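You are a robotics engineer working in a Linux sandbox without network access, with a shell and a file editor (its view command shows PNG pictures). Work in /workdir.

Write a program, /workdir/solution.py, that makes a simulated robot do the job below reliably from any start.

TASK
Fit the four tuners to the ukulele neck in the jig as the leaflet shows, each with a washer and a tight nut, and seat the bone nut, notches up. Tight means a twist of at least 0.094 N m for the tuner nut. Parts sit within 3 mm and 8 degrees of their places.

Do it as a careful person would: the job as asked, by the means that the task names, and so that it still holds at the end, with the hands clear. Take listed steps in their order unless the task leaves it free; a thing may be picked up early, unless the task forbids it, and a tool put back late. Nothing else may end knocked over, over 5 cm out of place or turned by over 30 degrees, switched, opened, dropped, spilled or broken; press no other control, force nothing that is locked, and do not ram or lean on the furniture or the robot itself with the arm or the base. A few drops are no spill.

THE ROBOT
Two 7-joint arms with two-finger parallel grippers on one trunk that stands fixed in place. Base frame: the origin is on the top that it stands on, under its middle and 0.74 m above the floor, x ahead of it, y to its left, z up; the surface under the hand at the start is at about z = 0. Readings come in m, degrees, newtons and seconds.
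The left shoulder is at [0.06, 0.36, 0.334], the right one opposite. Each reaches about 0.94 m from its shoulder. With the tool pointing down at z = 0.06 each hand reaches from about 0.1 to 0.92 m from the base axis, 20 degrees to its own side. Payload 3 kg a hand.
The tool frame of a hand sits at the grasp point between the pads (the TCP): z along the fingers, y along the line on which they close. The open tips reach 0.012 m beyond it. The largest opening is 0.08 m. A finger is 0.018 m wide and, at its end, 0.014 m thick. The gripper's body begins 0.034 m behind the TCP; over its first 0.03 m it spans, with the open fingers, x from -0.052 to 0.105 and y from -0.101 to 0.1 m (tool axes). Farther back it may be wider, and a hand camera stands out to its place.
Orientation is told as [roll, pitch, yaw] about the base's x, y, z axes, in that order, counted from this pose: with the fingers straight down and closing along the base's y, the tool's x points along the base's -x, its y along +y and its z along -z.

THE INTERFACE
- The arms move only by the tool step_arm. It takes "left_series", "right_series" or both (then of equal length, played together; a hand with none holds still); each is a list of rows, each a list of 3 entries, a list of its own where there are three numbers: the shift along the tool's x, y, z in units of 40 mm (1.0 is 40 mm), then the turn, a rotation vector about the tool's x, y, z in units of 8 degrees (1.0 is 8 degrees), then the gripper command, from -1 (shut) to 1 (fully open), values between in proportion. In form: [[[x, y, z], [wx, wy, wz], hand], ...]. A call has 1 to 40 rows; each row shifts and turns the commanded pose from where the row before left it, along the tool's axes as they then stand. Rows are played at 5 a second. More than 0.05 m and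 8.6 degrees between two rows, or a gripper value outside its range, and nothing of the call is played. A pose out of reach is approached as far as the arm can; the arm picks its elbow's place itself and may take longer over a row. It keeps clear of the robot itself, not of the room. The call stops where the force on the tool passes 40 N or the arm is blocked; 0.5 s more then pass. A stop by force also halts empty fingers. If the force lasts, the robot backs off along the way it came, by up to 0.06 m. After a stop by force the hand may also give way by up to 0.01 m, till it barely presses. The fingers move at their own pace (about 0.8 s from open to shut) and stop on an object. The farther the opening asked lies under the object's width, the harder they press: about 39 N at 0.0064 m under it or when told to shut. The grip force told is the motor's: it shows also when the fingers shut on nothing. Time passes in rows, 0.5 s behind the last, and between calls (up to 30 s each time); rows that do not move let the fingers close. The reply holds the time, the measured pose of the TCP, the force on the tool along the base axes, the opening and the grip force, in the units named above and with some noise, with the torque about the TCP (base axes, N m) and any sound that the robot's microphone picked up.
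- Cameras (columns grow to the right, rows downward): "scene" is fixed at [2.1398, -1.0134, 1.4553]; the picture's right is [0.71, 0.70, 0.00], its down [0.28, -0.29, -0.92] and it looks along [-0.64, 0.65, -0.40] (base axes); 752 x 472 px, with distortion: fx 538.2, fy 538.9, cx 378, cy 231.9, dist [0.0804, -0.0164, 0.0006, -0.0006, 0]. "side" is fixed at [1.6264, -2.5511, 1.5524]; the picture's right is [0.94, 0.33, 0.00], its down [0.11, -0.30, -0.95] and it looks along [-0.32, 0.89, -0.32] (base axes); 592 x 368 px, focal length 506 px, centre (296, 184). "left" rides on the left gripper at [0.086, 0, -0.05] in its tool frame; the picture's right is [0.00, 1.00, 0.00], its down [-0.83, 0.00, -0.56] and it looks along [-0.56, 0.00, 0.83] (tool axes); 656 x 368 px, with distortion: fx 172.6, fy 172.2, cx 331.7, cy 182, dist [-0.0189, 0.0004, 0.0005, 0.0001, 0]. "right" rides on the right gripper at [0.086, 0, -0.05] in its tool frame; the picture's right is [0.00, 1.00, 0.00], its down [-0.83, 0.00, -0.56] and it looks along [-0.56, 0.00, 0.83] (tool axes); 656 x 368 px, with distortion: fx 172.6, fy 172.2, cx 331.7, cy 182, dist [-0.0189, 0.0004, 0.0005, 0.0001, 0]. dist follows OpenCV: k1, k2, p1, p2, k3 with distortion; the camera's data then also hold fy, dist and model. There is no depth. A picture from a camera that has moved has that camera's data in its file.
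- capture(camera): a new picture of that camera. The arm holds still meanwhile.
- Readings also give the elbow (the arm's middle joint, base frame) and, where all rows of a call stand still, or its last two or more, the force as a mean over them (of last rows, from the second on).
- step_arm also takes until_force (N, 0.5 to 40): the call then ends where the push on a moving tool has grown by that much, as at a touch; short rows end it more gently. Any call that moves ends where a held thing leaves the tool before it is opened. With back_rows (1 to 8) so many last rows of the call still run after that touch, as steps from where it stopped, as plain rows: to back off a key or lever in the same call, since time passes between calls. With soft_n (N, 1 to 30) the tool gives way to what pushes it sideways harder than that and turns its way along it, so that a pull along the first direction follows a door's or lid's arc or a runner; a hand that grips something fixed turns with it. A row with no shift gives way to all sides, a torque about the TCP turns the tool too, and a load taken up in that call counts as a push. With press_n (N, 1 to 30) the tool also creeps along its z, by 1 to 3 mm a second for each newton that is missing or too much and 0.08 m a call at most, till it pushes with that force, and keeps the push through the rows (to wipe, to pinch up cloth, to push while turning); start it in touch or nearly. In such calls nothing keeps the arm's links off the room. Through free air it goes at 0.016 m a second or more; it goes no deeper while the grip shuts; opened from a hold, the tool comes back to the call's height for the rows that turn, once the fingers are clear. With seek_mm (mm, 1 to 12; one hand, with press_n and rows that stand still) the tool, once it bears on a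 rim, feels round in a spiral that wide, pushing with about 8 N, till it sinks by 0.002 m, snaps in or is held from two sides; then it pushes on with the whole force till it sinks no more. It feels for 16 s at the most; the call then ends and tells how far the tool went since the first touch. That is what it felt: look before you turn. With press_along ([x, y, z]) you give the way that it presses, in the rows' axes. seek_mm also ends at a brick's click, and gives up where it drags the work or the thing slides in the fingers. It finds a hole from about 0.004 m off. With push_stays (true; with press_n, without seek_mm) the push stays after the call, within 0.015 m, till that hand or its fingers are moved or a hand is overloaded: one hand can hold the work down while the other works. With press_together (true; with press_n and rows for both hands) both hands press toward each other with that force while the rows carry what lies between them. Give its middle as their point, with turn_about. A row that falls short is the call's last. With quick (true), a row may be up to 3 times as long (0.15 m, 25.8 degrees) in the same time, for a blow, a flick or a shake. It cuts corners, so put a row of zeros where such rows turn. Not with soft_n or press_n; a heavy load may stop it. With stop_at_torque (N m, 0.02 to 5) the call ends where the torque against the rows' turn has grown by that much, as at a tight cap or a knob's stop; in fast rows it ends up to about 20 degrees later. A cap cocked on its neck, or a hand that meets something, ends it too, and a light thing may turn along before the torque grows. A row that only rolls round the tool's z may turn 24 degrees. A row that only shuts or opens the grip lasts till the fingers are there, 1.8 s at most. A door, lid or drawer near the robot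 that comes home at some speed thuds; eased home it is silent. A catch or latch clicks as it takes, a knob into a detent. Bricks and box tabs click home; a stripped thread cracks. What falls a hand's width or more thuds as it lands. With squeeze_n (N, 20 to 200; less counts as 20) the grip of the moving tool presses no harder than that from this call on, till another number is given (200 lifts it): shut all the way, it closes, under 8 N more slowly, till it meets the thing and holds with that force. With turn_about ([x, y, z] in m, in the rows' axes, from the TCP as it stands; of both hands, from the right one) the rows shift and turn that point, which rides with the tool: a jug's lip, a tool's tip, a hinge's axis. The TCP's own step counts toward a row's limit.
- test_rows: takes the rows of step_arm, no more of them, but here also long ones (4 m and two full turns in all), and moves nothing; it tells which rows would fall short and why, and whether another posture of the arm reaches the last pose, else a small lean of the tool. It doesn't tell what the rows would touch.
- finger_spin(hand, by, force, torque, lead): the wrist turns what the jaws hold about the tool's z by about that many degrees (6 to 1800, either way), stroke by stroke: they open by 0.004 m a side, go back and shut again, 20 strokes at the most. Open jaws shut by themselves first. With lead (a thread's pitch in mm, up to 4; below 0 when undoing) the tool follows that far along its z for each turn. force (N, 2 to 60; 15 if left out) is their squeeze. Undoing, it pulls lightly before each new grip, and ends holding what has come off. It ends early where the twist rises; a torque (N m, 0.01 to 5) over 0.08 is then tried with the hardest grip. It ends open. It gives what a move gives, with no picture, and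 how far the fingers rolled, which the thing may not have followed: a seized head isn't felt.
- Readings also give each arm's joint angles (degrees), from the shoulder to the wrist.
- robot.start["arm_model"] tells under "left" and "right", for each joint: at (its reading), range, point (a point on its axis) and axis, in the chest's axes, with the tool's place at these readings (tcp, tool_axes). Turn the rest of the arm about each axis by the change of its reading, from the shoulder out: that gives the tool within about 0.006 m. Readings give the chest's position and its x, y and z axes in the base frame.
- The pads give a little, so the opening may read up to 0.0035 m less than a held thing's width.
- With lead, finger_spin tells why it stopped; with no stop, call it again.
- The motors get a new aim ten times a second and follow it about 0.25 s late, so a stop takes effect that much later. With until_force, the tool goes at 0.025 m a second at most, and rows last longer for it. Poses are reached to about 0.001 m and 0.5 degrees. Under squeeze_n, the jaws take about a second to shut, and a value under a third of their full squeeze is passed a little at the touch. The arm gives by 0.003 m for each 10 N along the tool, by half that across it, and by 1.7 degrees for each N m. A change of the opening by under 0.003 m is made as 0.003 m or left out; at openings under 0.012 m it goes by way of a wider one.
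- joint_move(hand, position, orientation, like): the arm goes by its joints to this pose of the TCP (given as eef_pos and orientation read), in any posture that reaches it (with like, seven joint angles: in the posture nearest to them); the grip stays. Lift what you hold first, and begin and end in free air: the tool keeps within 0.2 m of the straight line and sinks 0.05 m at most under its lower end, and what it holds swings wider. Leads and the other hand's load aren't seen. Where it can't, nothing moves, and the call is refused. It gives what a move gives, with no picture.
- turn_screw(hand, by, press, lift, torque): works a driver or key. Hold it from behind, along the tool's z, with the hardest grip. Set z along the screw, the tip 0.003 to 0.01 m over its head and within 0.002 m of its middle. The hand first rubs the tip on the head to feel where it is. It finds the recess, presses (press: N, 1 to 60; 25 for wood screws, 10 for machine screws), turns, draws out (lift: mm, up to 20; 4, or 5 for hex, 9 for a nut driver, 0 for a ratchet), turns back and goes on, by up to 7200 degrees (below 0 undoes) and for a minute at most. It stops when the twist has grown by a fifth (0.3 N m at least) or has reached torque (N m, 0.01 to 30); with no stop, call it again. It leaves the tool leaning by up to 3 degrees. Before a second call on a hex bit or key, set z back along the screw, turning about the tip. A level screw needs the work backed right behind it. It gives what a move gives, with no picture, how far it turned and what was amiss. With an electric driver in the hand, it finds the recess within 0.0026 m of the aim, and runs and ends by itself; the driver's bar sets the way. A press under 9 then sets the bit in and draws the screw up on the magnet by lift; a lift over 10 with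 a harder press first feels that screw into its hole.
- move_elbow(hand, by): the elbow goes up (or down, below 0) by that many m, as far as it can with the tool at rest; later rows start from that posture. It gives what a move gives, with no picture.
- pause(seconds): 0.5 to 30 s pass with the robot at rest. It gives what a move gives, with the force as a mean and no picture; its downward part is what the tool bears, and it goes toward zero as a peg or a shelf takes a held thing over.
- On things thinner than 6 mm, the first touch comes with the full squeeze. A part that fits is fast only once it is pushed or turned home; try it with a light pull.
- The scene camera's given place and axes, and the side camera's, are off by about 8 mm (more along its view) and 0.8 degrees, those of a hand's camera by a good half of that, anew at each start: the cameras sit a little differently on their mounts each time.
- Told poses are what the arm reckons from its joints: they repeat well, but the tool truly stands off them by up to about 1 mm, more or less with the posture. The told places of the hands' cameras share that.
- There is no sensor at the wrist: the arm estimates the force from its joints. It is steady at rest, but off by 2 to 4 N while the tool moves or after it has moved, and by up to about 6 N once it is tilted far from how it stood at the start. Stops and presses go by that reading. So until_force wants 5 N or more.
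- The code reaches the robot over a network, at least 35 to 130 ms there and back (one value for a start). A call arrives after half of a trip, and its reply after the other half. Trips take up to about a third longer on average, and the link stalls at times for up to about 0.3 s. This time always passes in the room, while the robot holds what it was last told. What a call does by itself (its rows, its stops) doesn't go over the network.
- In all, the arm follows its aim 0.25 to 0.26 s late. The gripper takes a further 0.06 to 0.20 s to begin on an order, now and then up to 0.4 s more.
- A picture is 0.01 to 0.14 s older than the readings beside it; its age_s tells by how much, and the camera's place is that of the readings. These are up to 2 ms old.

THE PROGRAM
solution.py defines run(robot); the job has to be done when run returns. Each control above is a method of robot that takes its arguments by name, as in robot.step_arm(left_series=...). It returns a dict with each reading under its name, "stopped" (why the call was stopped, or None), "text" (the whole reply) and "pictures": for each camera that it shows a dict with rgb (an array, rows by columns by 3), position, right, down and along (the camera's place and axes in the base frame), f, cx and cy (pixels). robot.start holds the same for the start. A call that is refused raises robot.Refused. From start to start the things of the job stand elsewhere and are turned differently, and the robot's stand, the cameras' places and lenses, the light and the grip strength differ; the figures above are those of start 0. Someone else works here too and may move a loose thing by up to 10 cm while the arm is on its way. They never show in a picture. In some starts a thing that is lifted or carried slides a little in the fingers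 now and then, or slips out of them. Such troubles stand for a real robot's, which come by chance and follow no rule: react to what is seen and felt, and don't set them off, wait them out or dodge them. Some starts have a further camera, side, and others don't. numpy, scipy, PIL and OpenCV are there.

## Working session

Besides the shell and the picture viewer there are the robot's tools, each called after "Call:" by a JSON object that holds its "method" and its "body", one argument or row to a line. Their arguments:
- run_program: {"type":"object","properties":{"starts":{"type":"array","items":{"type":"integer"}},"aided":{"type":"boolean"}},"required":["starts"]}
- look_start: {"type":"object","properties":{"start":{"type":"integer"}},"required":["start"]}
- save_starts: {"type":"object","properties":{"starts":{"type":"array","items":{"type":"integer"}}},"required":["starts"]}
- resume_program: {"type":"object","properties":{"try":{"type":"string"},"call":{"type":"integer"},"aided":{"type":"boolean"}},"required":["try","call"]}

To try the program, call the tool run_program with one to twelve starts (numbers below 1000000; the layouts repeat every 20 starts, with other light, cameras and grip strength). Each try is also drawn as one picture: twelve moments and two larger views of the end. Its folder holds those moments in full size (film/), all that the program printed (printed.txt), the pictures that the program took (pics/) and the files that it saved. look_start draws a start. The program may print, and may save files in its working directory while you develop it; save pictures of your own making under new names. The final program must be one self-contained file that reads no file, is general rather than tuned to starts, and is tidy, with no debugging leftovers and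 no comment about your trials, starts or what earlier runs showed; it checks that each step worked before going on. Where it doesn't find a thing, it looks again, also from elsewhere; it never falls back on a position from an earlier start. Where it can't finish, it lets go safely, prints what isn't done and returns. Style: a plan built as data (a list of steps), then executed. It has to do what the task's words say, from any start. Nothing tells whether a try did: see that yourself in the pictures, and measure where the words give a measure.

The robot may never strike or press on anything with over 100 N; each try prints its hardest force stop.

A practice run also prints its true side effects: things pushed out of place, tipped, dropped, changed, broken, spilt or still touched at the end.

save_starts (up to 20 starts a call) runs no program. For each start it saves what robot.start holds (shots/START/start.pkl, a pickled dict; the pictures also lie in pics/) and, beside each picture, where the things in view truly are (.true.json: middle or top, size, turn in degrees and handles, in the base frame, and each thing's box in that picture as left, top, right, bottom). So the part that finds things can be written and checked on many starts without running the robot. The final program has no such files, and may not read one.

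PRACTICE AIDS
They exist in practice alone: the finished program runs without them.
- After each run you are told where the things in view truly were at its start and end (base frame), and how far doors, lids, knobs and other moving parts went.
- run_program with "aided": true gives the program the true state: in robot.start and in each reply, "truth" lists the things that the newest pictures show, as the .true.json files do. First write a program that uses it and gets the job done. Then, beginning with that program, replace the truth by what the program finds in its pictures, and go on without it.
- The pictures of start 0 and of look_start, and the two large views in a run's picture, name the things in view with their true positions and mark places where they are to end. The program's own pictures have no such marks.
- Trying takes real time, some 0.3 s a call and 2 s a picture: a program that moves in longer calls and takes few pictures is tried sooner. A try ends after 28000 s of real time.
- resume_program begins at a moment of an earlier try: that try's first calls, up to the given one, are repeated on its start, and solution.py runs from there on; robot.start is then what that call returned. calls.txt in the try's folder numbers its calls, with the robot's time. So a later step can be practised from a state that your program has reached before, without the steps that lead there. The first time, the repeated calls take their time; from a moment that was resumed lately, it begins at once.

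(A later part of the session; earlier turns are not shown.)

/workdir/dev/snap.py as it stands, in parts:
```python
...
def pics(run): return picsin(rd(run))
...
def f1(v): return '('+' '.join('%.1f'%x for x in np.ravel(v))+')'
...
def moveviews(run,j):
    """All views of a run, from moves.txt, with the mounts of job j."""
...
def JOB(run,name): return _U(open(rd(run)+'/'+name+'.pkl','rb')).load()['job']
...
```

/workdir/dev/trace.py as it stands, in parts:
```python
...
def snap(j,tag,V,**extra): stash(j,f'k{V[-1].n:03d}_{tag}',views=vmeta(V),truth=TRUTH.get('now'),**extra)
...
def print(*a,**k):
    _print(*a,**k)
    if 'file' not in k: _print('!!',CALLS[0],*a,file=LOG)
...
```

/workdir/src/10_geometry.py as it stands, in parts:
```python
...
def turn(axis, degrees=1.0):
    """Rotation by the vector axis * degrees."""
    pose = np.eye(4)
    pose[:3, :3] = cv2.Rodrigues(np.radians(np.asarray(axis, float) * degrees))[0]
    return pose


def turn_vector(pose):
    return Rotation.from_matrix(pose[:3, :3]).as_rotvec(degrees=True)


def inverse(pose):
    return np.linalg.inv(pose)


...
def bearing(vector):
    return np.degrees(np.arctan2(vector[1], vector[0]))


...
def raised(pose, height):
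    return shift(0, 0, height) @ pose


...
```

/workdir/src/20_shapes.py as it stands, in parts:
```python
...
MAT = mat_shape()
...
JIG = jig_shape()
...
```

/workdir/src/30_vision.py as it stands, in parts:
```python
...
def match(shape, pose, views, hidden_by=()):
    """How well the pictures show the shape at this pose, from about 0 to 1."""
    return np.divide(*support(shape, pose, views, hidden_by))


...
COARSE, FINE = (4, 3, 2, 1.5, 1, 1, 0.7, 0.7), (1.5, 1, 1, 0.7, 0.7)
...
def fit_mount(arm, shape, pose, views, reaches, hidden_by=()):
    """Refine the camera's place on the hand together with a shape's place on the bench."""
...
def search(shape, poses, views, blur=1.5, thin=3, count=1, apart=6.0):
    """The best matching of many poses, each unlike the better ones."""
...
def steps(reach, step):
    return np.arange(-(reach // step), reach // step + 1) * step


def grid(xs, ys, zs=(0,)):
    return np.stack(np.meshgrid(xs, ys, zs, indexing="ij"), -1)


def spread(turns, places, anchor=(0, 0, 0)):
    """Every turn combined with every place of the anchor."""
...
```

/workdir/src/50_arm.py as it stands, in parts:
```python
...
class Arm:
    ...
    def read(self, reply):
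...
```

Call:
{"method": "run_program", "body": {
  "starts": [9,11,17,20,23,24,25,27,28,33,37,38],
  "aided": true
}}

```text
start 9: the program ran to its end; ended at 1634 s after 891 calls; force stops 0; side effects: none; picture: runs/041_start9/film.png
truly, at the start (base frame, m): ukulele tuner middle [0.603, -0.347, 0.032], turned 127.0 degrees; ukulele tuner middle [0.497, -0.444, 0.012], turned -59.0 degrees; ukulele tuner middle [0.375, -0.45, 0.022], turned -86.0 degrees; ukulele tuner middle [0.5, -0.28, 0.032], turned 79.0 degrees; ukulele neck middle [0.59, -0.038, 0.038], turned 90.0 degrees; brass tuner washer middle [0.425, 0.218, 0.019], turned 90.0 degrees; brass tuner washer middle [0.425, 0.264, 0.019], turned 90.0 degrees; brass tuner washer middle [0.379, 0.218, 0.019], turned 90.0 degrees; brass tuner washer middle [0.379, 0.264, 0.019], turned 90.0 degrees; white bone nut middle [0.608, 0.204, 0.015], turned 167.0 degrees; tuner nut middle [0.413, 0.271, 0.013], turned 148.0 degrees; tuner nut middle [0.464, 0.302, 0.013], turned 50.0 degrees; tuner nut middle [0.631, 0.312, 0.013], turned -111.0 degrees; tuner nut middle [0.382, 0.353, 0.003], turned 38.0 degrees; maple neck jig middle [0.425, -0.04, 0.033], turned 90.0 degrees; ukulele board middle [0.495, -0.04, 0.024], turned 90.0 degrees
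truly, at the end (base frame, m): ukulele tuner middle [0.456, -0.165, 0.069], turned 87.0 degrees; ukulele tuner middle [0.456, -0.211, 0.069], turned 87.0 degrees; ukulele tuner middle [0.391, -0.21, 0.069], turned 87.0 degrees; ukulele tuner middle [0.392, -0.164, 0.069], turned 87.0 degrees; ukulele neck middle [0.424, -0.037, 0.05], turned 90.0 degrees; brass tuner washer middle [0.443, -0.167, 0.073], turned 86.0 degrees; brass tuner washer middle [0.404, -0.212, 0.073], turned 33.0 degrees; brass tuner washer middle [0.405, -0.166, 0.073], turned 96.0 degrees; brass tuner washer middle [0.443, -0.213, 0.073], turned 32.0 degrees; white bone nut middle [0.423, -0.127, 0.078], turned 90.0 degrees; tuner nut middle [0.443, -0.167, 0.077], turned 34.0 degrees; tuner nut middle [0.405, -0.212, 0.077], turned -26.0 degrees; tuner nut middle [0.405, -0.166, 0.077], turned 5.0 degrees; tuner nut middle [0.443, -0.213, 0.077], turned -27.0 degrees
truly, parts that move: brown carton left bottom flap turns from 90 (shut) to 0 (open) degrees: -1.1 at the start, -1.1 to -1.1 on the way, -1.1 at the end; brown carton right bottom flap turns from 90 (shut) to 0 (open) degrees: 1 at the start, 1 to 1 on the way, 1 at the end; brown carton front bottom flap turns from 90 (shut) to 0 (open) degrees: 0.2 at the start, 0.2 to 0.2 on the way, 0.2 at the end
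screw on and tighten nut 3: the left arm was stopped on its way
screw on and tighten nut 3: the right arm was stopped on its way
The tuners, washers, nuts and the bone nut are fitted.

start 11: the program ran to its end; ended at 1664 s after 865 calls; force stops 0; side effects: none; picture: runs/041_start11/film.png
truly, at the start (base frame, m): ukulele tuner middle [0.414, -0.236, 0.032], turned 2.0 degrees; ukulele tuner middle [0.348, -0.395, 0.022], turned -51.0 degrees; ukulele tuner middle [0.46, -0.372, 0.025], turned -39.0 degrees; ukulele tuner middle [0.458, -0.299, 0.032], turned -109.0 degrees; ukulele neck middle [0.54, 0.012, 0.038], turned 90.0 degrees; brass tuner washer middle [0.375, 0.268, 0.019], turned 90.0 degrees; brass tuner washer middle [0.375, 0.314, 0.019], turned 90.0 degrees; brass tuner washer middle [0.329, 0.268, 0.019], turned 90.0 degrees; brass tuner washer middle [0.329, 0.314, 0.019], turned 90.0 degrees; white bone nut middle [0.414, 0.341, 0.015], turned 180.0 degrees; tuner nut middle [0.362, 0.379, 0.003], turned 146.0 degrees; tuner nut middle [0.579, 0.297, 0.013], turned 81.0 degrees; tuner nut middle [0.489, 0.376, 0.007], turned 164.0 degrees; tuner nut middle [0.587, 0.341, 0.013], turned 126.0 degrees; ukulele board middle [0.445, 0.01, 0.024], turned 90.0 degrees; maple neck jig middle [0.375, 0.01, 0.033], turned 90.0 degrees
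truly, at the end (base frame, m): ukulele tuner middle [0.407, -0.116, 0.069], turned 87.0 degrees; ukulele tuner middle [0.407, -0.161, 0.069], turned 88.0 degrees; ukulele tuner middle [0.343, -0.16, 0.069], turned 88.0 degrees; ukulele tuner middle [0.343, -0.114, 0.069], turned 87.0 degrees; ukulele neck middle [0.373, 0.013, 0.05], turned 90.0 degrees; brass tuner washer middle [0.355, -0.116, 0.073], turned 67.0 degrees; brass tuner washer middle [0.356, -0.163, 0.073], turned 57.0 degrees; brass tuner washer middle [0.394, -0.116, 0.073], turned 66.0 degrees; brass tuner washer middle [0.394, -0.162, 0.073], turned 41.0 degrees; white bone nut middle [0.374, -0.078, 0.078], turned 90.0 degrees; tuner nut middle [0.356, -0.117, 0.077], turned 93.0 degrees; tuner nut middle [0.394, -0.163, 0.077], turned 22.0 degrees; tuner nut middle [0.394, -0.117, 0.077], turned 96.0 degrees; tuner nut middle [0.356, -0.163, 0.077], turned 2.0 degrees
truly, parts that move: brown carton left bottom flap turns from 90 (shut) to 0 (open) degrees: -1.1 at the start, -1.1 to -1.1 on the way, -1.1 at the end; brown carton right bottom flap turns from 90 (shut) to 0 (open) degrees: 1 at the start, 1 to 1 on the way, 1 at the end
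put in tuner 3: the right arm was stopped on its way
put in tuner 4: the right arm was stopped on its way
The tuners, washers, nuts and the bone nut are fitted.

start 17: the program ran to its end; ended at 1748 s after 982 calls; force stops 0; side effects: none; picture: runs/041_start17/film.png
truly, at the start (base frame, m): ukulele tuner middle [0.445, -0.205, 0.032], turned 154.0 degrees; ukulele tuner middle [0.36, -0.286, 0.012], turned -65.0 degrees; ukulele tuner middle [0.575, -0.142, 0.032], turned -169.0 degrees; ukulele tuner middle [0.338, -0.195, 0.032], turned 165.0 degrees; ukulele neck middle [0.605, 0.178, 0.038], turned 92.0 degrees; brass tuner washer middle [0.425, 0.368, 0.019], turned 90.0 degrees; brass tuner washer middle [0.425, 0.414, 0.019], turned 90.0 degrees; brass tuner washer middle [0.379, 0.368, 0.019], turned 90.0 degrees; brass tuner washer middle [0.379, 0.414, 0.019], turned 90.0 degrees; white bone nut middle [0.659, 0.472, 0.003], turned 10.0 degrees; tuner nut middle [0.318, 0.437, 0.003], turned -25.0 degrees; tuner nut middle [0.52, 0.484, 0.003], turned -33.0 degrees; tuner nut middle [0.425, 0.426, 0.013], turned -161.0 degrees; tuner nut middle [0.49, 0.376, 0.013], turned -115.0 degrees; ukulele board middle [0.495, 0.11, 0.024], turned 90.0 degrees; maple neck jig middle [0.425, 0.11, 0.033], turned 90.0 degrees
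truly, at the end (base frame, m): ukulele tuner middle [0.457, -0.016, 0.069], turned 87.0 degrees; ukulele tuner middle [0.457, -0.062, 0.069], turned 88.0 degrees; ukulele tuner middle [0.393, -0.015, 0.069], turned 89.0 degrees; ukulele tuner middle [0.393, -0.061, 0.069], turned 88.0 degrees; ukulele neck middle [0.424, 0.112, 0.05], turned 90.0 degrees; white bone nut middle [0.425, 0.021, 0.078], turned 90.0 degrees; tuner nut middle [0.444, -0.063, 0.077], turned -144.0 degrees; tuner nut middle [0.444, -0.017, 0.077], turned -145.0 degrees; tuner nut middle [0.406, -0.017, 0.077], turned 157.0 degrees; tuner nut middle [0.406, -0.063, 0.077], turned -144.0 degrees
truly, parts that move: brown carton right bottom flap turns from 90 (shut) to 0 (open) degrees: 1 at the start, 1 to 1 on the way, 1 at the end
put on washer 3: the jaws did not close on the part
screw on and tighten nut 3: the part did not come up with the jaws
The tuners, washers, nuts and the bone nut are fitted.

start 20: the program ran to its end; ended at 1636 s after 776 calls; force stops 0; side effects: none; picture: runs/041_start20/film.png
truly, at the start (base frame, m): ukulele tuner middle [0.54, -0.286, 0.032], turned -97.0 degrees; ukulele tuner middle [0.374, -0.408, 0.027], turned 167.0 degrees; ukulele tuner middle [0.327, -0.306, 0.032], turned 10.0 degrees; ukulele tuner middle [0.532, -0.384, 0.032], turned -155.0 degrees; ukulele neck middle [0.54, -0.038, 0.038], turned 90.0 degrees; brass tuner washer middle [0.375, 0.218, 0.019], turned 90.0 degrees; brass tuner washer middle [0.375, 0.264, 0.019], turned 90.0 degrees; white bone nut middle [0.462, 0.306, 0.015], turned 114.0 degrees; tuner nut middle [0.39, 0.262, 0.013], turned -144.0 degrees; tuner nut middle [0.449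, 0.212, 0.013], turned 171.0 degrees; tuner nut middle [0.587, 0.224, 0.013], turned 150.0 degrees; tuner nut middle [0.574, 0.317, 0.013], turned 43.0 degrees; maple neck jig middle [0.375, -0.04, 0.033], turned 90.0 degrees; ukulele board middle [0.445, -0.04, 0.024], turned 90.0 degrees
truly, at the end (base frame, m): ukulele tuner middle [0.406, -0.165, 0.069], turned 87.0 degrees; ukulele tuner middle [0.406, -0.211, 0.069], turned 87.0 degrees; ukulele tuner middle [0.342, -0.209, 0.069], turned 87.0 degrees; ukulele tuner middle [0.342, -0.163, 0.069], turned 88.0 degrees; ukulele neck middle [0.374, -0.036, 0.05], turned 90.0 degrees; brass tuner washer middle [0.355, -0.166, 0.073], turned 65.0 degrees; brass tuner washer middle [0.355, -0.211, 0.073], turned 13.0 degrees; brass tuner washer middle [0.393, -0.165, 0.073], turned 17.0 degrees; brass tuner washer middle [0.393, -0.212, 0.073], turned 43.0 degrees; white bone nut middle [0.375, -0.127, 0.078], turned -90.0 degrees; tuner nut middle [0.393, -0.166, 0.077], turned 150.0 degrees; tuner nut middle [0.355, -0.212, 0.077], turned 125.0 degrees; tuner nut middle [0.355, -0.166, 0.077], turned 62.0 degrees; tuner nut middle [0.393, -0.212, 0.077], turned -30.0 degrees
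truly, parts that move: brown carton left bottom flap turns from 90 (shut) to 0 (open) degrees: -1.1 at the start, -1.1 to -1.1 on the way, -1.1 at the end; brown carton right bottom flap turns from 90 (shut) to 0 (open) degrees: 1 at the start, 1 to 1 on the way, 1 at the end
The tuners, washers, nuts and the bone nut are fitted.

start 23: the program ran to its end; ended at 1675 s after 785 calls; force stops 0; side effects: none; picture: runs/041_start23/film.png
truly, at the start (base frame, m): ukulele tuner middle [0.584, -0.31, 0.032], turned -36.0 degrees; ukulele tuner middle [0.327, -0.39, 0.027], turned 42.0 degrees; ukulele tuner middle [0.509, -0.365, 0.032], turned 82.0 degrees; ukulele tuner middle [0.453, -0.375, 0.032], turned 174.0 degrees; ukulele neck middle [0.59, -0.038, 0.038], turned 90.0 degrees; brass tuner washer middle [0.425, 0.218, 0.019], turned 90.0 degrees; brass tuner washer middle [0.425, 0.264, 0.019], turned 90.0 degrees; brass tuner washer middle [0.379, 0.218, 0.019], turned 90.0 degrees; brass tuner washer middle [0.379, 0.264, 0.019], turned 90.0 degrees; white bone nut middle [0.486, 0.326, 0.005], turned 90.0 degrees; tuner nut middle [0.317, 0.266, 0.003], turned 155.0 degrees; tuner nut middle [0.339, 0.326, 0.008], turned -177.0 degrees; tuner nut middle [0.619, 0.258, 0.013], turned 58.0 degrees; maple neck jig middle [0.425, -0.04, 0.033], turned 90.0 degrees; ukulele board middle [0.495, -0.04, 0.024], turned 90.0 degrees
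truly, at the end (base frame, m): ukulele tuner middle [0.458, -0.165, 0.069], turned 88.0 degrees; ukulele tuner middle [0.458, -0.211, 0.069], turned 88.0 degrees; ukulele tuner middle [0.393, -0.21, 0.069], turned 88.0 degrees; ukulele tuner middle [0.393, -0.164, 0.069], turned 88.0 degrees; ukulele neck middle [0.426, -0.037, 0.05], turned 90.0 degrees; brass tuner washer middle [0.407, -0.166, 0.073], turned 83.0 degrees; brass tuner washer middle [0.407, -0.212, 0.073], turned 49.0 degrees; brass tuner washer middle [0.444, -0.166, 0.073], turned 73.0 degrees; brass tuner washer middle [0.445, -0.212, 0.073], turned 53.0 degrees; white bone nut middle [0.427, -0.127, 0.078], turned -90.0 degrees; tuner nut middle [0.445, -0.166, 0.077], turned 30.0 degrees; tuner nut middle [0.445, -0.212, 0.077], turned -30.0 degrees; tuner nut middle [0.406, -0.166, 0.077], turned 151.0 degrees; tuner nut middle [0.407, -0.212, 0.077], turned 35.0 degrees
truly, parts that move: brown carton right bottom flap turns from 90 (shut) to 0 (open) degrees: 1 at the start, 1 to 1 on the way, 1 at the end; brown carton left bottom flap turns from 90 (shut) to 0 (open) degrees: -1.1 at the start, -1.1 to -1.1 on the way, -1.1 at the end
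The tuners, washers, nuts and the bone nut are fitted.

start 24: the program ran to its end; ended at 1765 s after 973 calls; force stops 1, the hardest at 40 N; side effects: none; picture: runs/041_start24/film.png
truly, at the start (base frame, m): ukulele tuner middle [0.29, -0.362, 0.032], turned 158.0 degrees; ukulele tuner middle [0.441, -0.446, 0.022], turned 108.0 degrees; ukulele tuner middle [0.382, -0.333, 0.032], turned 141.0 degrees; ukulele tuner middle [0.38, -0.423, 0.025], turned 153.0 degrees; ukulele neck middle [0.514, -0.081, 0.038], turned 83.0 degrees; white bone nut middle [0.455, 0.324, 0.013], turned -150.0 degrees; tuner nut middle [0.492, 0.236, 0.013], turned -26.0 degrees; ukulele board middle [0.445, -0.04, 0.024], turned 90.0 degrees; maple neck jig middle [0.375, -0.04, 0.033], turned 90.0 degrees
truly, at the end (base frame, m): ukulele tuner middle [0.407, -0.211, 0.069], turned 88.0 degrees; ukulele tuner middle [0.407, -0.165, 0.069], turned 87.0 degrees; ukulele tuner middle [0.343, -0.164, 0.069], turned 87.0 degrees; ukulele tuner middle [0.343, -0.21, 0.069], turned 89.0 degrees; ukulele neck middle [0.376, -0.038, 0.05], turned 90.0 degrees; brass tuner washer middle [0.356, -0.166, 0.073], turned 70.0 degrees; brass tuner washer middle [0.355, -0.213, 0.073], turned 45.0 degrees; brass tuner washer middle [0.393, -0.167, 0.073], turned 81.0 degrees; brass tuner washer middle [0.393, -0.213, 0.073], turned 62.0 degrees; white bone nut middle [0.375, -0.128, 0.078], turned 90.0 degrees; tuner nut middle [0.356, -0.167, 0.077], turned 123.0 degrees; tuner nut middle [0.394, -0.167, 0.077], turned -89.0 degrees; tuner nut middle [0.394, -0.213, 0.077], turned -29.0 degrees; tuner nut middle [0.356, -0.212, 0.077], turned -117.0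 degrees
truly, parts that move: brown carton left bottom flap turns from 90 (shut) to 0 (open) degrees: -1.1 at the start, -1.1 to -1.1 on the way, -1.1 at the end; brown carton right bottom flap turns from 90 (shut) to 0 (open) degrees: 1 at the start, 1 to 1 on the way, 1 at the end
put on washer 4: the part has slipped out of the jaws
screw on and tighten nut 3: the left arm was stopped on its way
seat the bone nut: the left arm was stopped on its way
The tuners, washers, nuts and the bone nut are fitted.

start 25: the program ran to its end; ended at 1560 s after 724 calls; force stops 0; side effects: none; picture: runs/041_start25/film.png
truly, at the start (base frame, m): ukulele tuner middle [0.528, -0.471, 0.026], turned -40.0 degrees; ukulele tuner middle [0.325, -0.391, 0.028], turned 128.0 degrees; ukulele tuner middle [0.396, -0.479, 0.022], turned 64.0 degrees; ukulele tuner middle [0.578, -0.387, 0.032], turned -71.0 degrees; ukulele neck middle [0.633, -0.074, 0.023], turned 96.0 degrees; brass tuner washer middle [0.425, 0.168, 0.019], turned 90.0 degrees; brass tuner washer middle [0.425, 0.214, 0.019], turned 90.0 degrees; brass tuner washer middle [0.379, 0.168, 0.019], turned 90.0 degrees; brass tuner washer middle [0.379, 0.214, 0.019], turned 90.0 degrees; white bone nut middle [0.411, 0.305, 0.005], turned -135.0 degrees; tuner nut middle [0.483, 0.162, 0.013], turned 154.0 degrees; tuner nut middle [0.45, 0.255, 0.013], turned -135.0 degrees; tuner nut middle [0.529, 0.262, 0.013], turned -48.0 degrees; tuner nut middle [0.314, 0.214, 0.003], turned 2.0 degrees; maple neck jig middle [0.425, -0.09, 0.033], turned 90.0 degrees; ukulele board middle [0.495, -0.09, 0.024], turned 90.0 degrees
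truly, at the end (base frame, m): ukulele tuner middle [0.457, -0.216, 0.069], turned 87.0 degrees; ukulele tuner middle [0.457, -0.262, 0.069], turned 87.0 degrees; ukulele tuner middle [0.393, -0.26, 0.069], turned 87.0 degrees; ukulele tuner middle [0.393, -0.214, 0.069], turned 87.0 degrees; ukulele neck middle [0.425, -0.088, 0.05], turned 90.0 degrees; brass tuner washer middle [0.443, -0.217, 0.073], turned 50.0 degrees; brass tuner washer middle [0.443, -0.263, 0.073], turned 67.0 degrees; brass tuner washer middle [0.406, -0.217, 0.073], turned 20.0 degrees; brass tuner washer middle [0.406, -0.263, 0.073], turned 63.0 degrees; white bone nut middle [0.425, -0.178, 0.078], turned 90.0 degrees; tuner nut middle [0.444, -0.263, 0.077], turned 36.0 degrees; tuner nut middle [0.406, -0.263, 0.077], turned 120.0 degrees; tuner nut middle [0.406, -0.217, 0.077], turned -94.0 degrees; tuner nut middle [0.444, -0.217, 0.077], turned 27.0 degrees
truly, parts that move: brown carton left bottom flap turns from 90 (shut) to 0 (open) degrees: -1.1 at the start, -1.1 to -1.1 on the way, -1.1 at the end; brown carton right bottom flap turns from 90 (shut) to 0 (open) degrees: 1 at the start, 1 to 1 on the way, 1 at the end
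The tuners, washers, nuts and the bone nut are fitted.

start 27: the program ran to its end; ended at 300 s after 143 calls; force stops 0; side effects: none; picture: runs/041_start27/film.png
truly, at the start (base frame, m): ukulele tuner middle [0.567, -0.347, 0.032], turned 8.0 degrees; ukulele tuner middle [0.332, -0.34, 0.032], turned -82.0 degrees; ukulele tuner middle [0.427, -0.367, 0.026], turned 140.0 degrees; ukulele tuner middle [0.352, -0.239, 0.032], turned 42.0 degrees; ukulele neck middle [0.608, 0.048, 0.023], turned 108.0 degrees; brass tuner washer middle [0.425, 0.268, 0.019], turned 90.0 degrees; brass tuner washer middle [0.425, 0.314, 0.019], turned 90.0 degrees; brass tuner washer middle [0.379, 0.268, 0.019], turned 90.0 degrees; brass tuner washer middle [0.379, 0.314, 0.019], turned 90.0 degrees; white bone nut middle [0.365, 0.354, 0.015], turned -31.0 degrees; tuner nut middle [0.406, 0.354, 0.013], turned -65.0 degrees; tuner nut middle [0.324, 0.376, 0.003], turned -51.0 degrees; tuner nut middle [0.325, 0.279, 0.003], turned 138.0 degrees; tuner nut middle [0.505, 0.342, 0.013], turned -178.0 degrees; maple neck jig middle [0.425, 0.01, 0.033], turned 90.0 degrees; ukulele board middle [0.495, 0.01, 0.024], turned 90.0 degrees
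truly, at the end (base frame, m): ukulele tuner middle [0.567, -0.347, 0.032], turned 8.0 degrees; ukulele tuner middle [0.332, -0.34, 0.032], turned -82.0 degrees; ukulele tuner middle [0.427, -0.367, 0.026], turned 140.0 degrees; ukulele tuner middle [0.352, -0.239, 0.032], turned 42.0 degrees; ukulele neck middle [0.608, 0.048, 0.023], turned 108.0 degrees; white bone nut middle [0.365, 0.354, 0.015], turned -31.0 degrees
find the jig and the neck: the jig and the neck were not both found
find the jig and the neck: the jig and the neck were not both found
find the jig and the neck: the jig and the neck were not both found
calibrate the left camera: the left camera's pictures do not agree on the jig
calibrate the left camera: the jig and the neck were not both found
calibrate the left camera: the left camera's pictures do not agree on the jig
calibrate the left camera: the jig and the neck were not both found
calibrate the left camera: the left camera's pictures do not agree on the jig
calibrate the left camera: the jig and the neck were not both found
Not done: calibrate the left camera; find the small parts; calibrate the right camera; find the tuners; put in tuner 1; put in tuner 2; put in tuner 3; put in tuner 4; make room for the neck; lower the neck over the posts; put on washer 1; put on washer 2; put on washer 3; put on washer 4; screw on and tighten nut 1; screw on and tighten nut 2; screw on and tighten nut 3; screw on and tighten nut 4; seat the bone nut

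start 28: the program ran to its end; ended at 1605 s after 836 calls; force stops 0; side effects: none; picture: runs/041_start28/film.png
truly, at the start (base frame, m): ukulele tuner middle [0.243, -0.321, 0.012], turned -129.0 degrees; ukulele tuner middle [0.404, -0.294, 0.032], turned 75.0 degrees; ukulele tuner middle [0.51, -0.319, 0.032], turned -32.0 degrees; ukulele tuner middle [0.402, -0.426, 0.022], turned -51.0 degrees; ukulele neck middle [0.54, -0.038, 0.038], turned 90.0 degrees; brass tuner washer middle [0.375, 0.218, 0.019], turned 90.0 degrees; brass tuner washer middle [0.375, 0.264, 0.019], turned 90.0 degrees; brass tuner washer middle [0.329, 0.218, 0.019], turned 90.0 degrees; brass tuner washer middle [0.329, 0.264, 0.019], turned 90.0 degrees; tuner nut middle [0.447, 0.249, 0.013], turned -174.0 degrees; tuner nut middle [0.517, 0.272, 0.013], turned 179.0 degrees; tuner nut middle [0.583, 0.319, 0.013], turned 40.0 degrees; ukulele board middle [0.445, -0.04, 0.024], turned 90.0 degrees; maple neck jig middle [0.375, -0.04, 0.033], turned 90.0 degrees
truly, at the end (base frame, m): ukulele tuner middle [0.408, -0.212, 0.069], turned 88.0 degrees; ukulele tuner middle [0.408, -0.166, 0.069], turned 87.0 degrees; ukulele tuner middle [0.343, -0.165, 0.069], turned 88.0 degrees; ukulele tuner middle [0.343, -0.211, 0.069], turned 88.0 degrees; ukulele neck middle [0.376, -0.038, 0.05], turned 90.0 degrees; brass tuner washer middle [0.357, -0.167, 0.073], turned 73.0 degrees; brass tuner washer middle [0.356, -0.213, 0.073], turned 41.0 degrees; brass tuner washer middle [0.394, -0.167, 0.073], turned 6.0 degrees; brass tuner washer middle [0.394, -0.213, 0.073], turned 69.0 degrees; white bone nut middle [0.377, -0.129, 0.078], turned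 90.0 degrees; tuner nut middle [0.395, -0.213, 0.077], turned 153.0 degrees; tuner nut middle [0.357, -0.213, 0.077], turned 66.0 degrees; tuner nut middle [0.357, -0.167, 0.077], turned -55.0 degrees; tuner nut middle [0.394, -0.167, 0.077], turned -27.0 degrees
truly, parts that move: brown carton right bottom flap turns from 90 (shut) to 0 (open) degrees: 1 at the start, 1 to 1 on the way, 1 at the end; brown carton left bottom flap turns from 90 (shut) to 0 (open) degrees: -1.1 at the start, -1.1 to -1.1 on the way, -1.1 at the end
screw on and tighten nut 1: the part has moved
The tuners, washers, nuts and the bone nut are fitted.

start 33: the program ran to its end; ended at 1494 s after 772 calls; force stops 0; side effects: none; picture: runs/041_start33/film.png
truly, at the start (base frame, m): ukulele tuner middle [0.625, -0.275, 0.032], turned 93.0 degrees; ukulele tuner middle [0.56, -0.351, 0.032], turned -3.0 degrees; ukulele tuner middle [0.508, -0.425, 0.025], turned 158.0 degrees; ukulele tuner middle [0.451, -0.336, 0.032], turned -73.0 degrees; ukulele neck middle [0.59, -0.038, 0.038], turned 90.0 degrees; brass tuner washer middle [0.425, 0.218, 0.019], turned 90.0 degrees; brass tuner washer middle [0.425, 0.264, 0.019], turned 90.0 degrees; brass tuner washer middle [0.379, 0.218, 0.019], turned 90.0 degrees; brass tuner washer middle [0.379, 0.264, 0.019], turned 90.0 degrees; white bone nut middle [0.485, 0.323, 0.014], turned -4.0 degrees; tuner nut middle [0.322, 0.235, 0.003], turned 131.0 degrees; tuner nut middle [0.647, 0.256, 0.013], turned -26.0 degrees; tuner nut middle [0.349, 0.283, 0.013], turned 160.0 degrees; tuner nut middle [0.605, 0.331, 0.003], turned 149.0 degrees; maple neck jig middle [0.425, -0.04, 0.033], turned 90.0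 degrees; ukulele board middle [0.495, -0.04, 0.024], turned 90.0 degrees
truly, at the end (base frame, m): ukulele tuner middle [0.458, -0.211, 0.069], turned 88.0 degrees; ukulele tuner middle [0.458, -0.165, 0.069], turned 88.0 degrees; ukulele tuner middle [0.393, -0.21, 0.069], turned 88.0 degrees; ukulele tuner middle [0.393, -0.164, 0.069], turned 88.0 degrees; ukulele neck middle [0.426, -0.036, 0.05], turned 90.0 degrees; brass tuner washer middle [0.407, -0.166, 0.073], turned 70.0 degrees; brass tuner washer middle [0.445, -0.212, 0.073], turned 30.0 degrees; brass tuner washer middle [0.445, -0.166, 0.073], turned 12.0 degrees; brass tuner washer middle [0.407, -0.212, 0.073], turned 46.0 degrees; white bone nut middle [0.426, -0.127, 0.078], turned -90.0 degrees; tuner nut middle [0.406, -0.166, 0.077], turned -30.0 degrees; tuner nut middle [0.407, -0.212, 0.077], turned -87.0 degrees; tuner nut middle [0.445, -0.212, 0.077], turned 89.0 degrees; tuner nut middle [0.444, -0.166, 0.077], turned 94.0 degrees
truly, parts that move: brown carton left bottom flap turns from 90 (shut) to 0 (open) degrees: -1.1 at the start, -1.1 to -1.1 on the way, -1.1 at the end; brown carton right bottom flap turns from 90 (shut) to 0 (open) degrees: 1 at the start, 1 to 1 on the way, 1 at the end
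The tuners, washers, nuts and the bone nut are fitted.

start 37: the program ran to its end; ended at 1744 s after 958 calls; force stops 0; side effects: none; picture: runs/041_start37/film.png
truly, at the start (base frame, m): ukulele tuner middle [0.445, -0.205, 0.032], turned 154.0 degrees; ukulele tuner middle [0.36, -0.286, 0.012], turned -65.0 degrees; ukulele tuner middle [0.575, -0.142, 0.032], turned -169.0 degrees; ukulele tuner middle [0.338, -0.195, 0.032], turned 165.0 degrees; ukulele neck middle [0.605, 0.178, 0.038], turned 92.0 degrees; brass tuner washer middle [0.425, 0.368, 0.019], turned 90.0 degrees; brass tuner washer middle [0.425, 0.414, 0.019], turned 90.0 degrees; brass tuner washer middle [0.379, 0.368, 0.019], turned 90.0 degrees; brass tuner washer middle [0.379, 0.414, 0.019], turned 90.0 degrees; white bone nut middle [0.659, 0.472, 0.003], turned 10.0 degrees; tuner nut middle [0.318, 0.437, 0.003], turned -25.0 degrees; tuner nut middle [0.52, 0.484, 0.003], turned -33.0 degrees; tuner nut middle [0.425, 0.426, 0.013], turned -161.0 degrees; tuner nut middle [0.49, 0.376, 0.013], turned -115.0 degrees; ukulele board middle [0.495, 0.11, 0.024], turned 90.0 degrees; maple neck jig middle [0.425, 0.11, 0.033], turned 90.0 degrees
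truly, at the end (base frame, m): ukulele tuner middle [0.458, -0.016, 0.069], turned 88.0 degrees; ukulele tuner middle [0.458, -0.062, 0.069], turned 88.0 degrees; ukulele tuner middle [0.393, -0.015, 0.069], turned 88.0 degrees; ukulele tuner middle [0.393, -0.061, 0.069], turned 88.0 degrees; ukulele neck middle [0.427, 0.112, 0.05], turned 90.0 degrees; white bone nut middle [0.426, 0.021, 0.078], turned 90.0 degrees; tuner nut middle [0.444, -0.063, 0.077], turned -146.0 degrees; tuner nut middle [0.406, -0.017, 0.077], turned 155.0 degrees; tuner nut middle [0.406, -0.063, 0.077], turned -145.0 degrees
truly, parts that move: brown carton left bottom flap turns from 90 (shut) to 0 (open) degrees: -1.1 at the start, -1.1 to -1.1 on the way, -1.1 at the end; brown carton right bottom flap turns from 90 (shut) to 0 (open) degrees: 1 at the start, 1 to 1 on the way, 1 at the end
seat the bone nut: the bone nut could not be set up for fitting
The tuners, washers, nuts and the bone nut are fitted.

start 38: the program ran to its end; ended at 1496 s after 747 calls; force stops 0; side effects: none; picture: runs/041_start38/film.png
truly, at the start (base frame, m): ukulele tuner middle [0.461, -0.431, 0.022], turned 131.0 degrees; ukulele tuner middle [0.516, -0.27, 0.032], turned -89.0 degrees; ukulele tuner middle [0.547, -0.326, 0.032], turned 57.0 degrees; ukulele tuner middle [0.298, -0.442, 0.022], turned 93.0 degrees; ukulele neck middle [0.54, -0.038, 0.038], turned 90.0 degrees; white bone nut middle [0.495, 0.315, 0.015], turned 52.0 degrees; tuner nut middle [0.563, 0.285, 0.013], turned -42.0 degrees; tuner nut middle [0.393, 0.311, 0.013], turned 134.0 degrees; tuner nut middle [0.593, 0.233, 0.013], turned 16.0 degrees; ukulele board middle [0.445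, -0.04, 0.024], turned 90.0 degrees; maple neck jig middle [0.375, -0.04, 0.033], turned 90.0 degrees
truly, at the end (base frame, m): ukulele tuner middle [0.408, -0.212, 0.069], turned 88.0 degrees; ukulele tuner middle [0.408, -0.165, 0.069], turned 88.0 degrees; ukulele tuner middle [0.343, -0.164, 0.069], turned 88.0 degrees; ukulele tuner middle [0.343, -0.211, 0.069], turned 88.0 degrees; ukulele neck middle [0.376, -0.037, 0.05], turned 90.0 degrees; brass tuner washer middle [0.357, -0.212, 0.073], turned 63.0 degrees; brass tuner washer middle [0.357, -0.167, 0.073], turned 51.0 degrees; brass tuner washer middle [0.395, -0.212, 0.073], turned 28.0 degrees; brass tuner washer middle [0.395, -0.167, 0.073], turned 65.0 degrees; white bone nut middle [0.376, -0.128, 0.078], turned -90.0 degrees; tuner nut middle [0.395, -0.167, 0.077], turned -27.0 degrees; tuner nut middle [0.395, -0.213, 0.077], turned -88.0 degrees; tuner nut middle [0.357, -0.213, 0.077], turned 64.0 degrees; tuner nut middle [0.357, -0.167, 0.077], turned -57.0 degrees
truly, parts that move: brown carton left bottom flap turns from 90 (shut) to 0 (open) degrees: -1.1 at the start, -1.1 to -1.1 on the way, -1.1 at the end; brown carton right bottom flap turns from 90 (shut) to 0 (open) degrees: 1 at the start, 1 to 1 on the way, 1 at the end
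The tuners, washers, nuts and the bone nut are fitted.
```

```bash
cd /workdir && cat runs/041_start27/log.txt | head -40; cat > dev/x.py <<'E'
exec(open('/workdir/dev/snap.py').read())
P=pics('041_start27'); ims=[cv2.imread(p) for p in P[:6]]
cv2.imwrite('v/a.png',np.vstack([np.hstack(ims[i:i+2]) for i in (0,2,4)]))
E
rm -f v/a.png; python3 dev/x.py
```

```text
== 0 find the jig and the neck call 0 real 0
!! 11 find the jig and the neck: the jig and the neck were not both found
!! 21 find the jig and the neck: the jig and the neck were not both found
!! 31 find the jig and the neck: the jig and the neck were not both found
 fixtures jig [436.03  -1.9    0.  ] yaw -0.4 tilt 0.0 0.47 neck (182.0 41.9 -26.6) y18 t6 s0.00 true+16.8 0.46 leaf (227.7 17.7) 0.34
== 1 calibrate the left camera call 41 real 210
!! 58 calibrate the left camera: the left camera's pictures do not agree on the jig
!! 73 calibrate the left camera: the jig and the neck were not both found
!! 91 calibrate the left camera: the left camera's pictures do not agree on the jig
!! 106 calibrate the left camera: the jig and the neck were not both found
!! 125 calibrate the left camera: the left camera's pictures do not agree on the jig
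!! 140 calibrate the left camera: the jig and the neck were not both found
!! 140 Not done: calibrate the left camera; find the small parts; calibrate the right camera; find the tuners; put in tuner 1; put in tuner 2; put in tuner 3; put in tuner 4; make room for the neck; lower the neck over the posts; put on washer 1; put on washer 2; put on washer 3; put on washer 4; screw on and tighten nut 1; screw on and tighten nut 2; screw on and tighten nut 3; screw on and tighten nut 4; seat the bone nut
== 99 let go call 140 real 453
== 20 move the hands clear call 141 real 465
end real 468 calls 143
```

View /workdir/v/a.png

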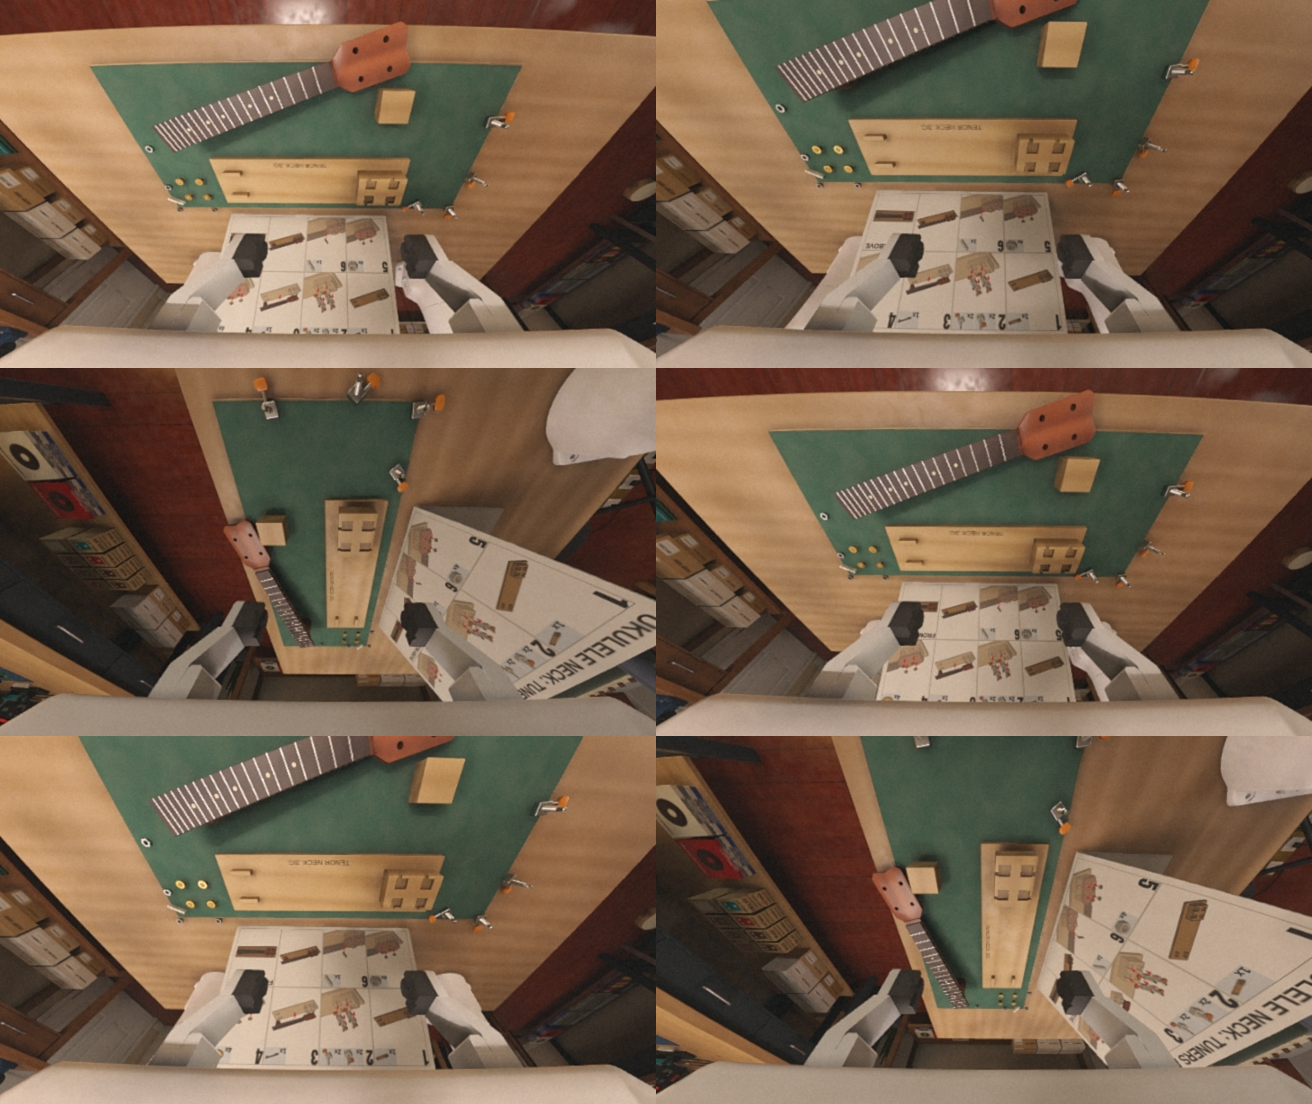

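```bash
cd /workdir && cat > dev/t27.py <<'E'
exec(open('/workdir/dev/snap.py').read())
run='041_start27'
j=JOB(run,'step00'); VV=moveviews(run,j)
print(f1(j.right.told_mount[:3,3]), j.right.told_mount[:3,:3].round(3), VV[1].focal, VV[1].lens, VV[1].middle)
print(f1(j.left.told_mount[:3,3]))
for k in (1,4,7,10):
    V=[VV[k+i] for i in range(3)]; arm=j.right
    poses = spread([turn(Z, yaw) for yaw in steps(15, 1.5)], grid(400 + steps(120, 6), steps(240, 8), (-10, 0, 10)))
    arm.mount=arm.told_mount
    for pose, reaches in itertools.product(search(MAT, poses, V, 3, 6, 3, 12), ((8, 6, 5), (5, 5, 4))):
        arm.mount = arm.told_mount; p0=pose
        pose = fit_mount(arm, MAT, raised(pose, -pose[2, 3]), V, reaches + COARSE[2:])
        D=inverse(arm.told_mount)@arm.mount
        print(k,f1(p0[:3,3]),'%.1f'%bearing(p0[:3,0]),'->',f1(pose[:3,3]),'%.1f'%bearing(pose[:3,0]),'m%.2f'%match(MAT,pose,V),'jig %.2f'%match(JIG,pose,V),f1(D[:3,3]),f1(turn_vector(D)))
E
OMP_NUM_THREADS=1 python3 dev/t27.py
```

```text
(86.8 0.7 -50.7) [[-0.   -0.83 -0.56]
 [ 1.   -0.   -0.  ]
 [ 0.   -0.56  0.83]] [172.6 172.2] [-0.02  0.    0.    0.    0.  ] [331.7 182. ]
(86.0 0.5 -50.9)
1 (454.0 240.0 10.0) -1.5 -> (448.9 231.9 0.0) -0.1 m0.42 jig -0.00 (13.2 0.3 32.9) (-0.4 -0.8 -1.2)
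1 (454.0 240.0 10.0) -1.5 -> (446.4 228.9 0.0) -0.2 m0.37 jig -0.01 (8.5 0.5 20.9) (-0.1 -0.1 -0.6)
1 (448.0 240.0 10.0) 0.0 -> (446.1 228.9 0.0) -0.1 m0.37 jig -0.01 (8.5 0.5 21.1) (-0.1 -0.1 -0.6)
1 (448.0 240.0 10.0) 0.0 -> (446.1 229.0 0.0) -0.1 m0.37 jig -0.01 (8.4 0.5 20.9) (-0.1 -0.1 -0.6)
1 (430.0 240.0 10.0) 0.0 -> (433.7 227.3 0.0) -0.2 m0.40 jig 0.06 (-4.3 1.6 -12.3) (-0.1 1.9 1.0)
1 (430.0 240.0 10.0) 0.0 -> (421.0 235.8 0.0) -0.3 m0.40 jig 0.07 (-4.2 7.4 2.0) (-0.2 1.1 0.6)
4 (448.0 240.0 10.0) 0.0 -> (466.6 249.1 0.0) -0.1 m0.45 jig 0.01 (-4.6 -13.4 23.8) (-0.2 -0.8 -1.1)
4 (448.0 240.0 10.0) 0.0 -> (450.7 231.1 0.0) -0.2 m0.37 jig -0.01 (1.4 -3.8 17.8) (-0.3 0.3 -0.4)
4 (454.0 240.0 10.0) -1.5 -> (455.2 237.6 0.0) -0.3 m0.44 jig 0.01 (6.8 -6.6 28.9) (-0.9 -0.8 -0.9)
4 (454.0 240.0 10.0) -1.5 -> (460.3 239.3 0.0) -0.6 m0.38 jig -0.01 (-4.5 -13.3 13.0) (-0.8 0.1 -0.4)
4 (430.0 240.0 10.0) 1.5 -> (442.2 244.0 0.0) -0.0 m0.44 jig 0.06 (-6.7 -9.0 -11.9) (-0.0 1.4 0.5)
4 (430.0 240.0 10.0) 1.5 -> (442.0 243.9 0.0) -0.0 m0.44 jig 0.07 (-5.5 -9.4 -11.1) (-0.0 1.3 0.4)
7 (430.0 8.0 0.0) 0.0 -> (425.4 11.1 0.0) -0.1 m0.70 jig 0.60 (-0.5 3.5 -0.7) (-0.1 -0.1 -0.5)
7 (430.0 8.0 0.0) 0.0 -> (425.4 11.2 0.0) -0.1 m0.70 jig 0.60 (-0.4 3.5 -0.7) (-0.1 -0.1 -0.5)
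7 (454.0 240.0 10.0) -1.5 -> (444.9 233.3 0.0) 0.2 m0.34 jig -0.01 (6.0 -1.2 18.2) (-0.4 -0.0 -0.6)
7 (454.0 240.0 10.0) -1.5 -> (445.3 234.4 0.0) 0.0 m0.33 jig 0.00 (2.5 1.3 13.0) (-0.1 0.3 -0.4)
7 (448.0 240.0 10.0) 0.0 -> (444.5 234.5 0.0) 0.1 m0.33 jig 0.00 (2.2 1.3 13.2) (-0.1 0.4 -0.5)
7 (448.0 240.0 10.0) 0.0 -> (444.5 234.5 0.0) 0.1 m0.33 jig 0.00 (2.2 1.4 13.1) (-0.1 0.4 -0.5)
10 (430.0 0.0 0.0) 0.0 -> (426.1 9.4 0.0) -0.2 m0.71 jig 0.66 (-1.4 2.3 -1.8) (-0.1 -0.0 -0.2)
10 (430.0 0.0 0.0) 0.0 -> (426.1 9.4 0.0) -0.2 m0.71 jig 0.66 (-1.5 2.3 -1.8) (-0.1 -0.0 -0.2)
10 (430.0 8.0 -10.0) 0.0 -> (426.1 9.4 0.0) -0.2 m0.71 jig 0.66 (-1.4 2.3 -1.8) (-0.1 -0.0 -0.2)
10 (430.0 8.0 -10.0) 0.0 -> (426.1 9.4 0.0) -0.2 m0.71 jig 0.66 (-1.4 2.3 -1.8) (-0.1 -0.0 -0.2)
10 (430.0 240.0 10.0) 1.5 -> (437.5 245.2 0.0) -0.4 m0.43 jig 0.06 (-1.4 -2.0 -11.4) (0.0 1.3 0.9)
10 (430.0 240.0 10.0) 1.5 -> (440.5 241.1 0.0) -0.3 m0.43 jig 0.07 (-3.3 -6.1 -10.2) (0.1 1.3 0.9)
```

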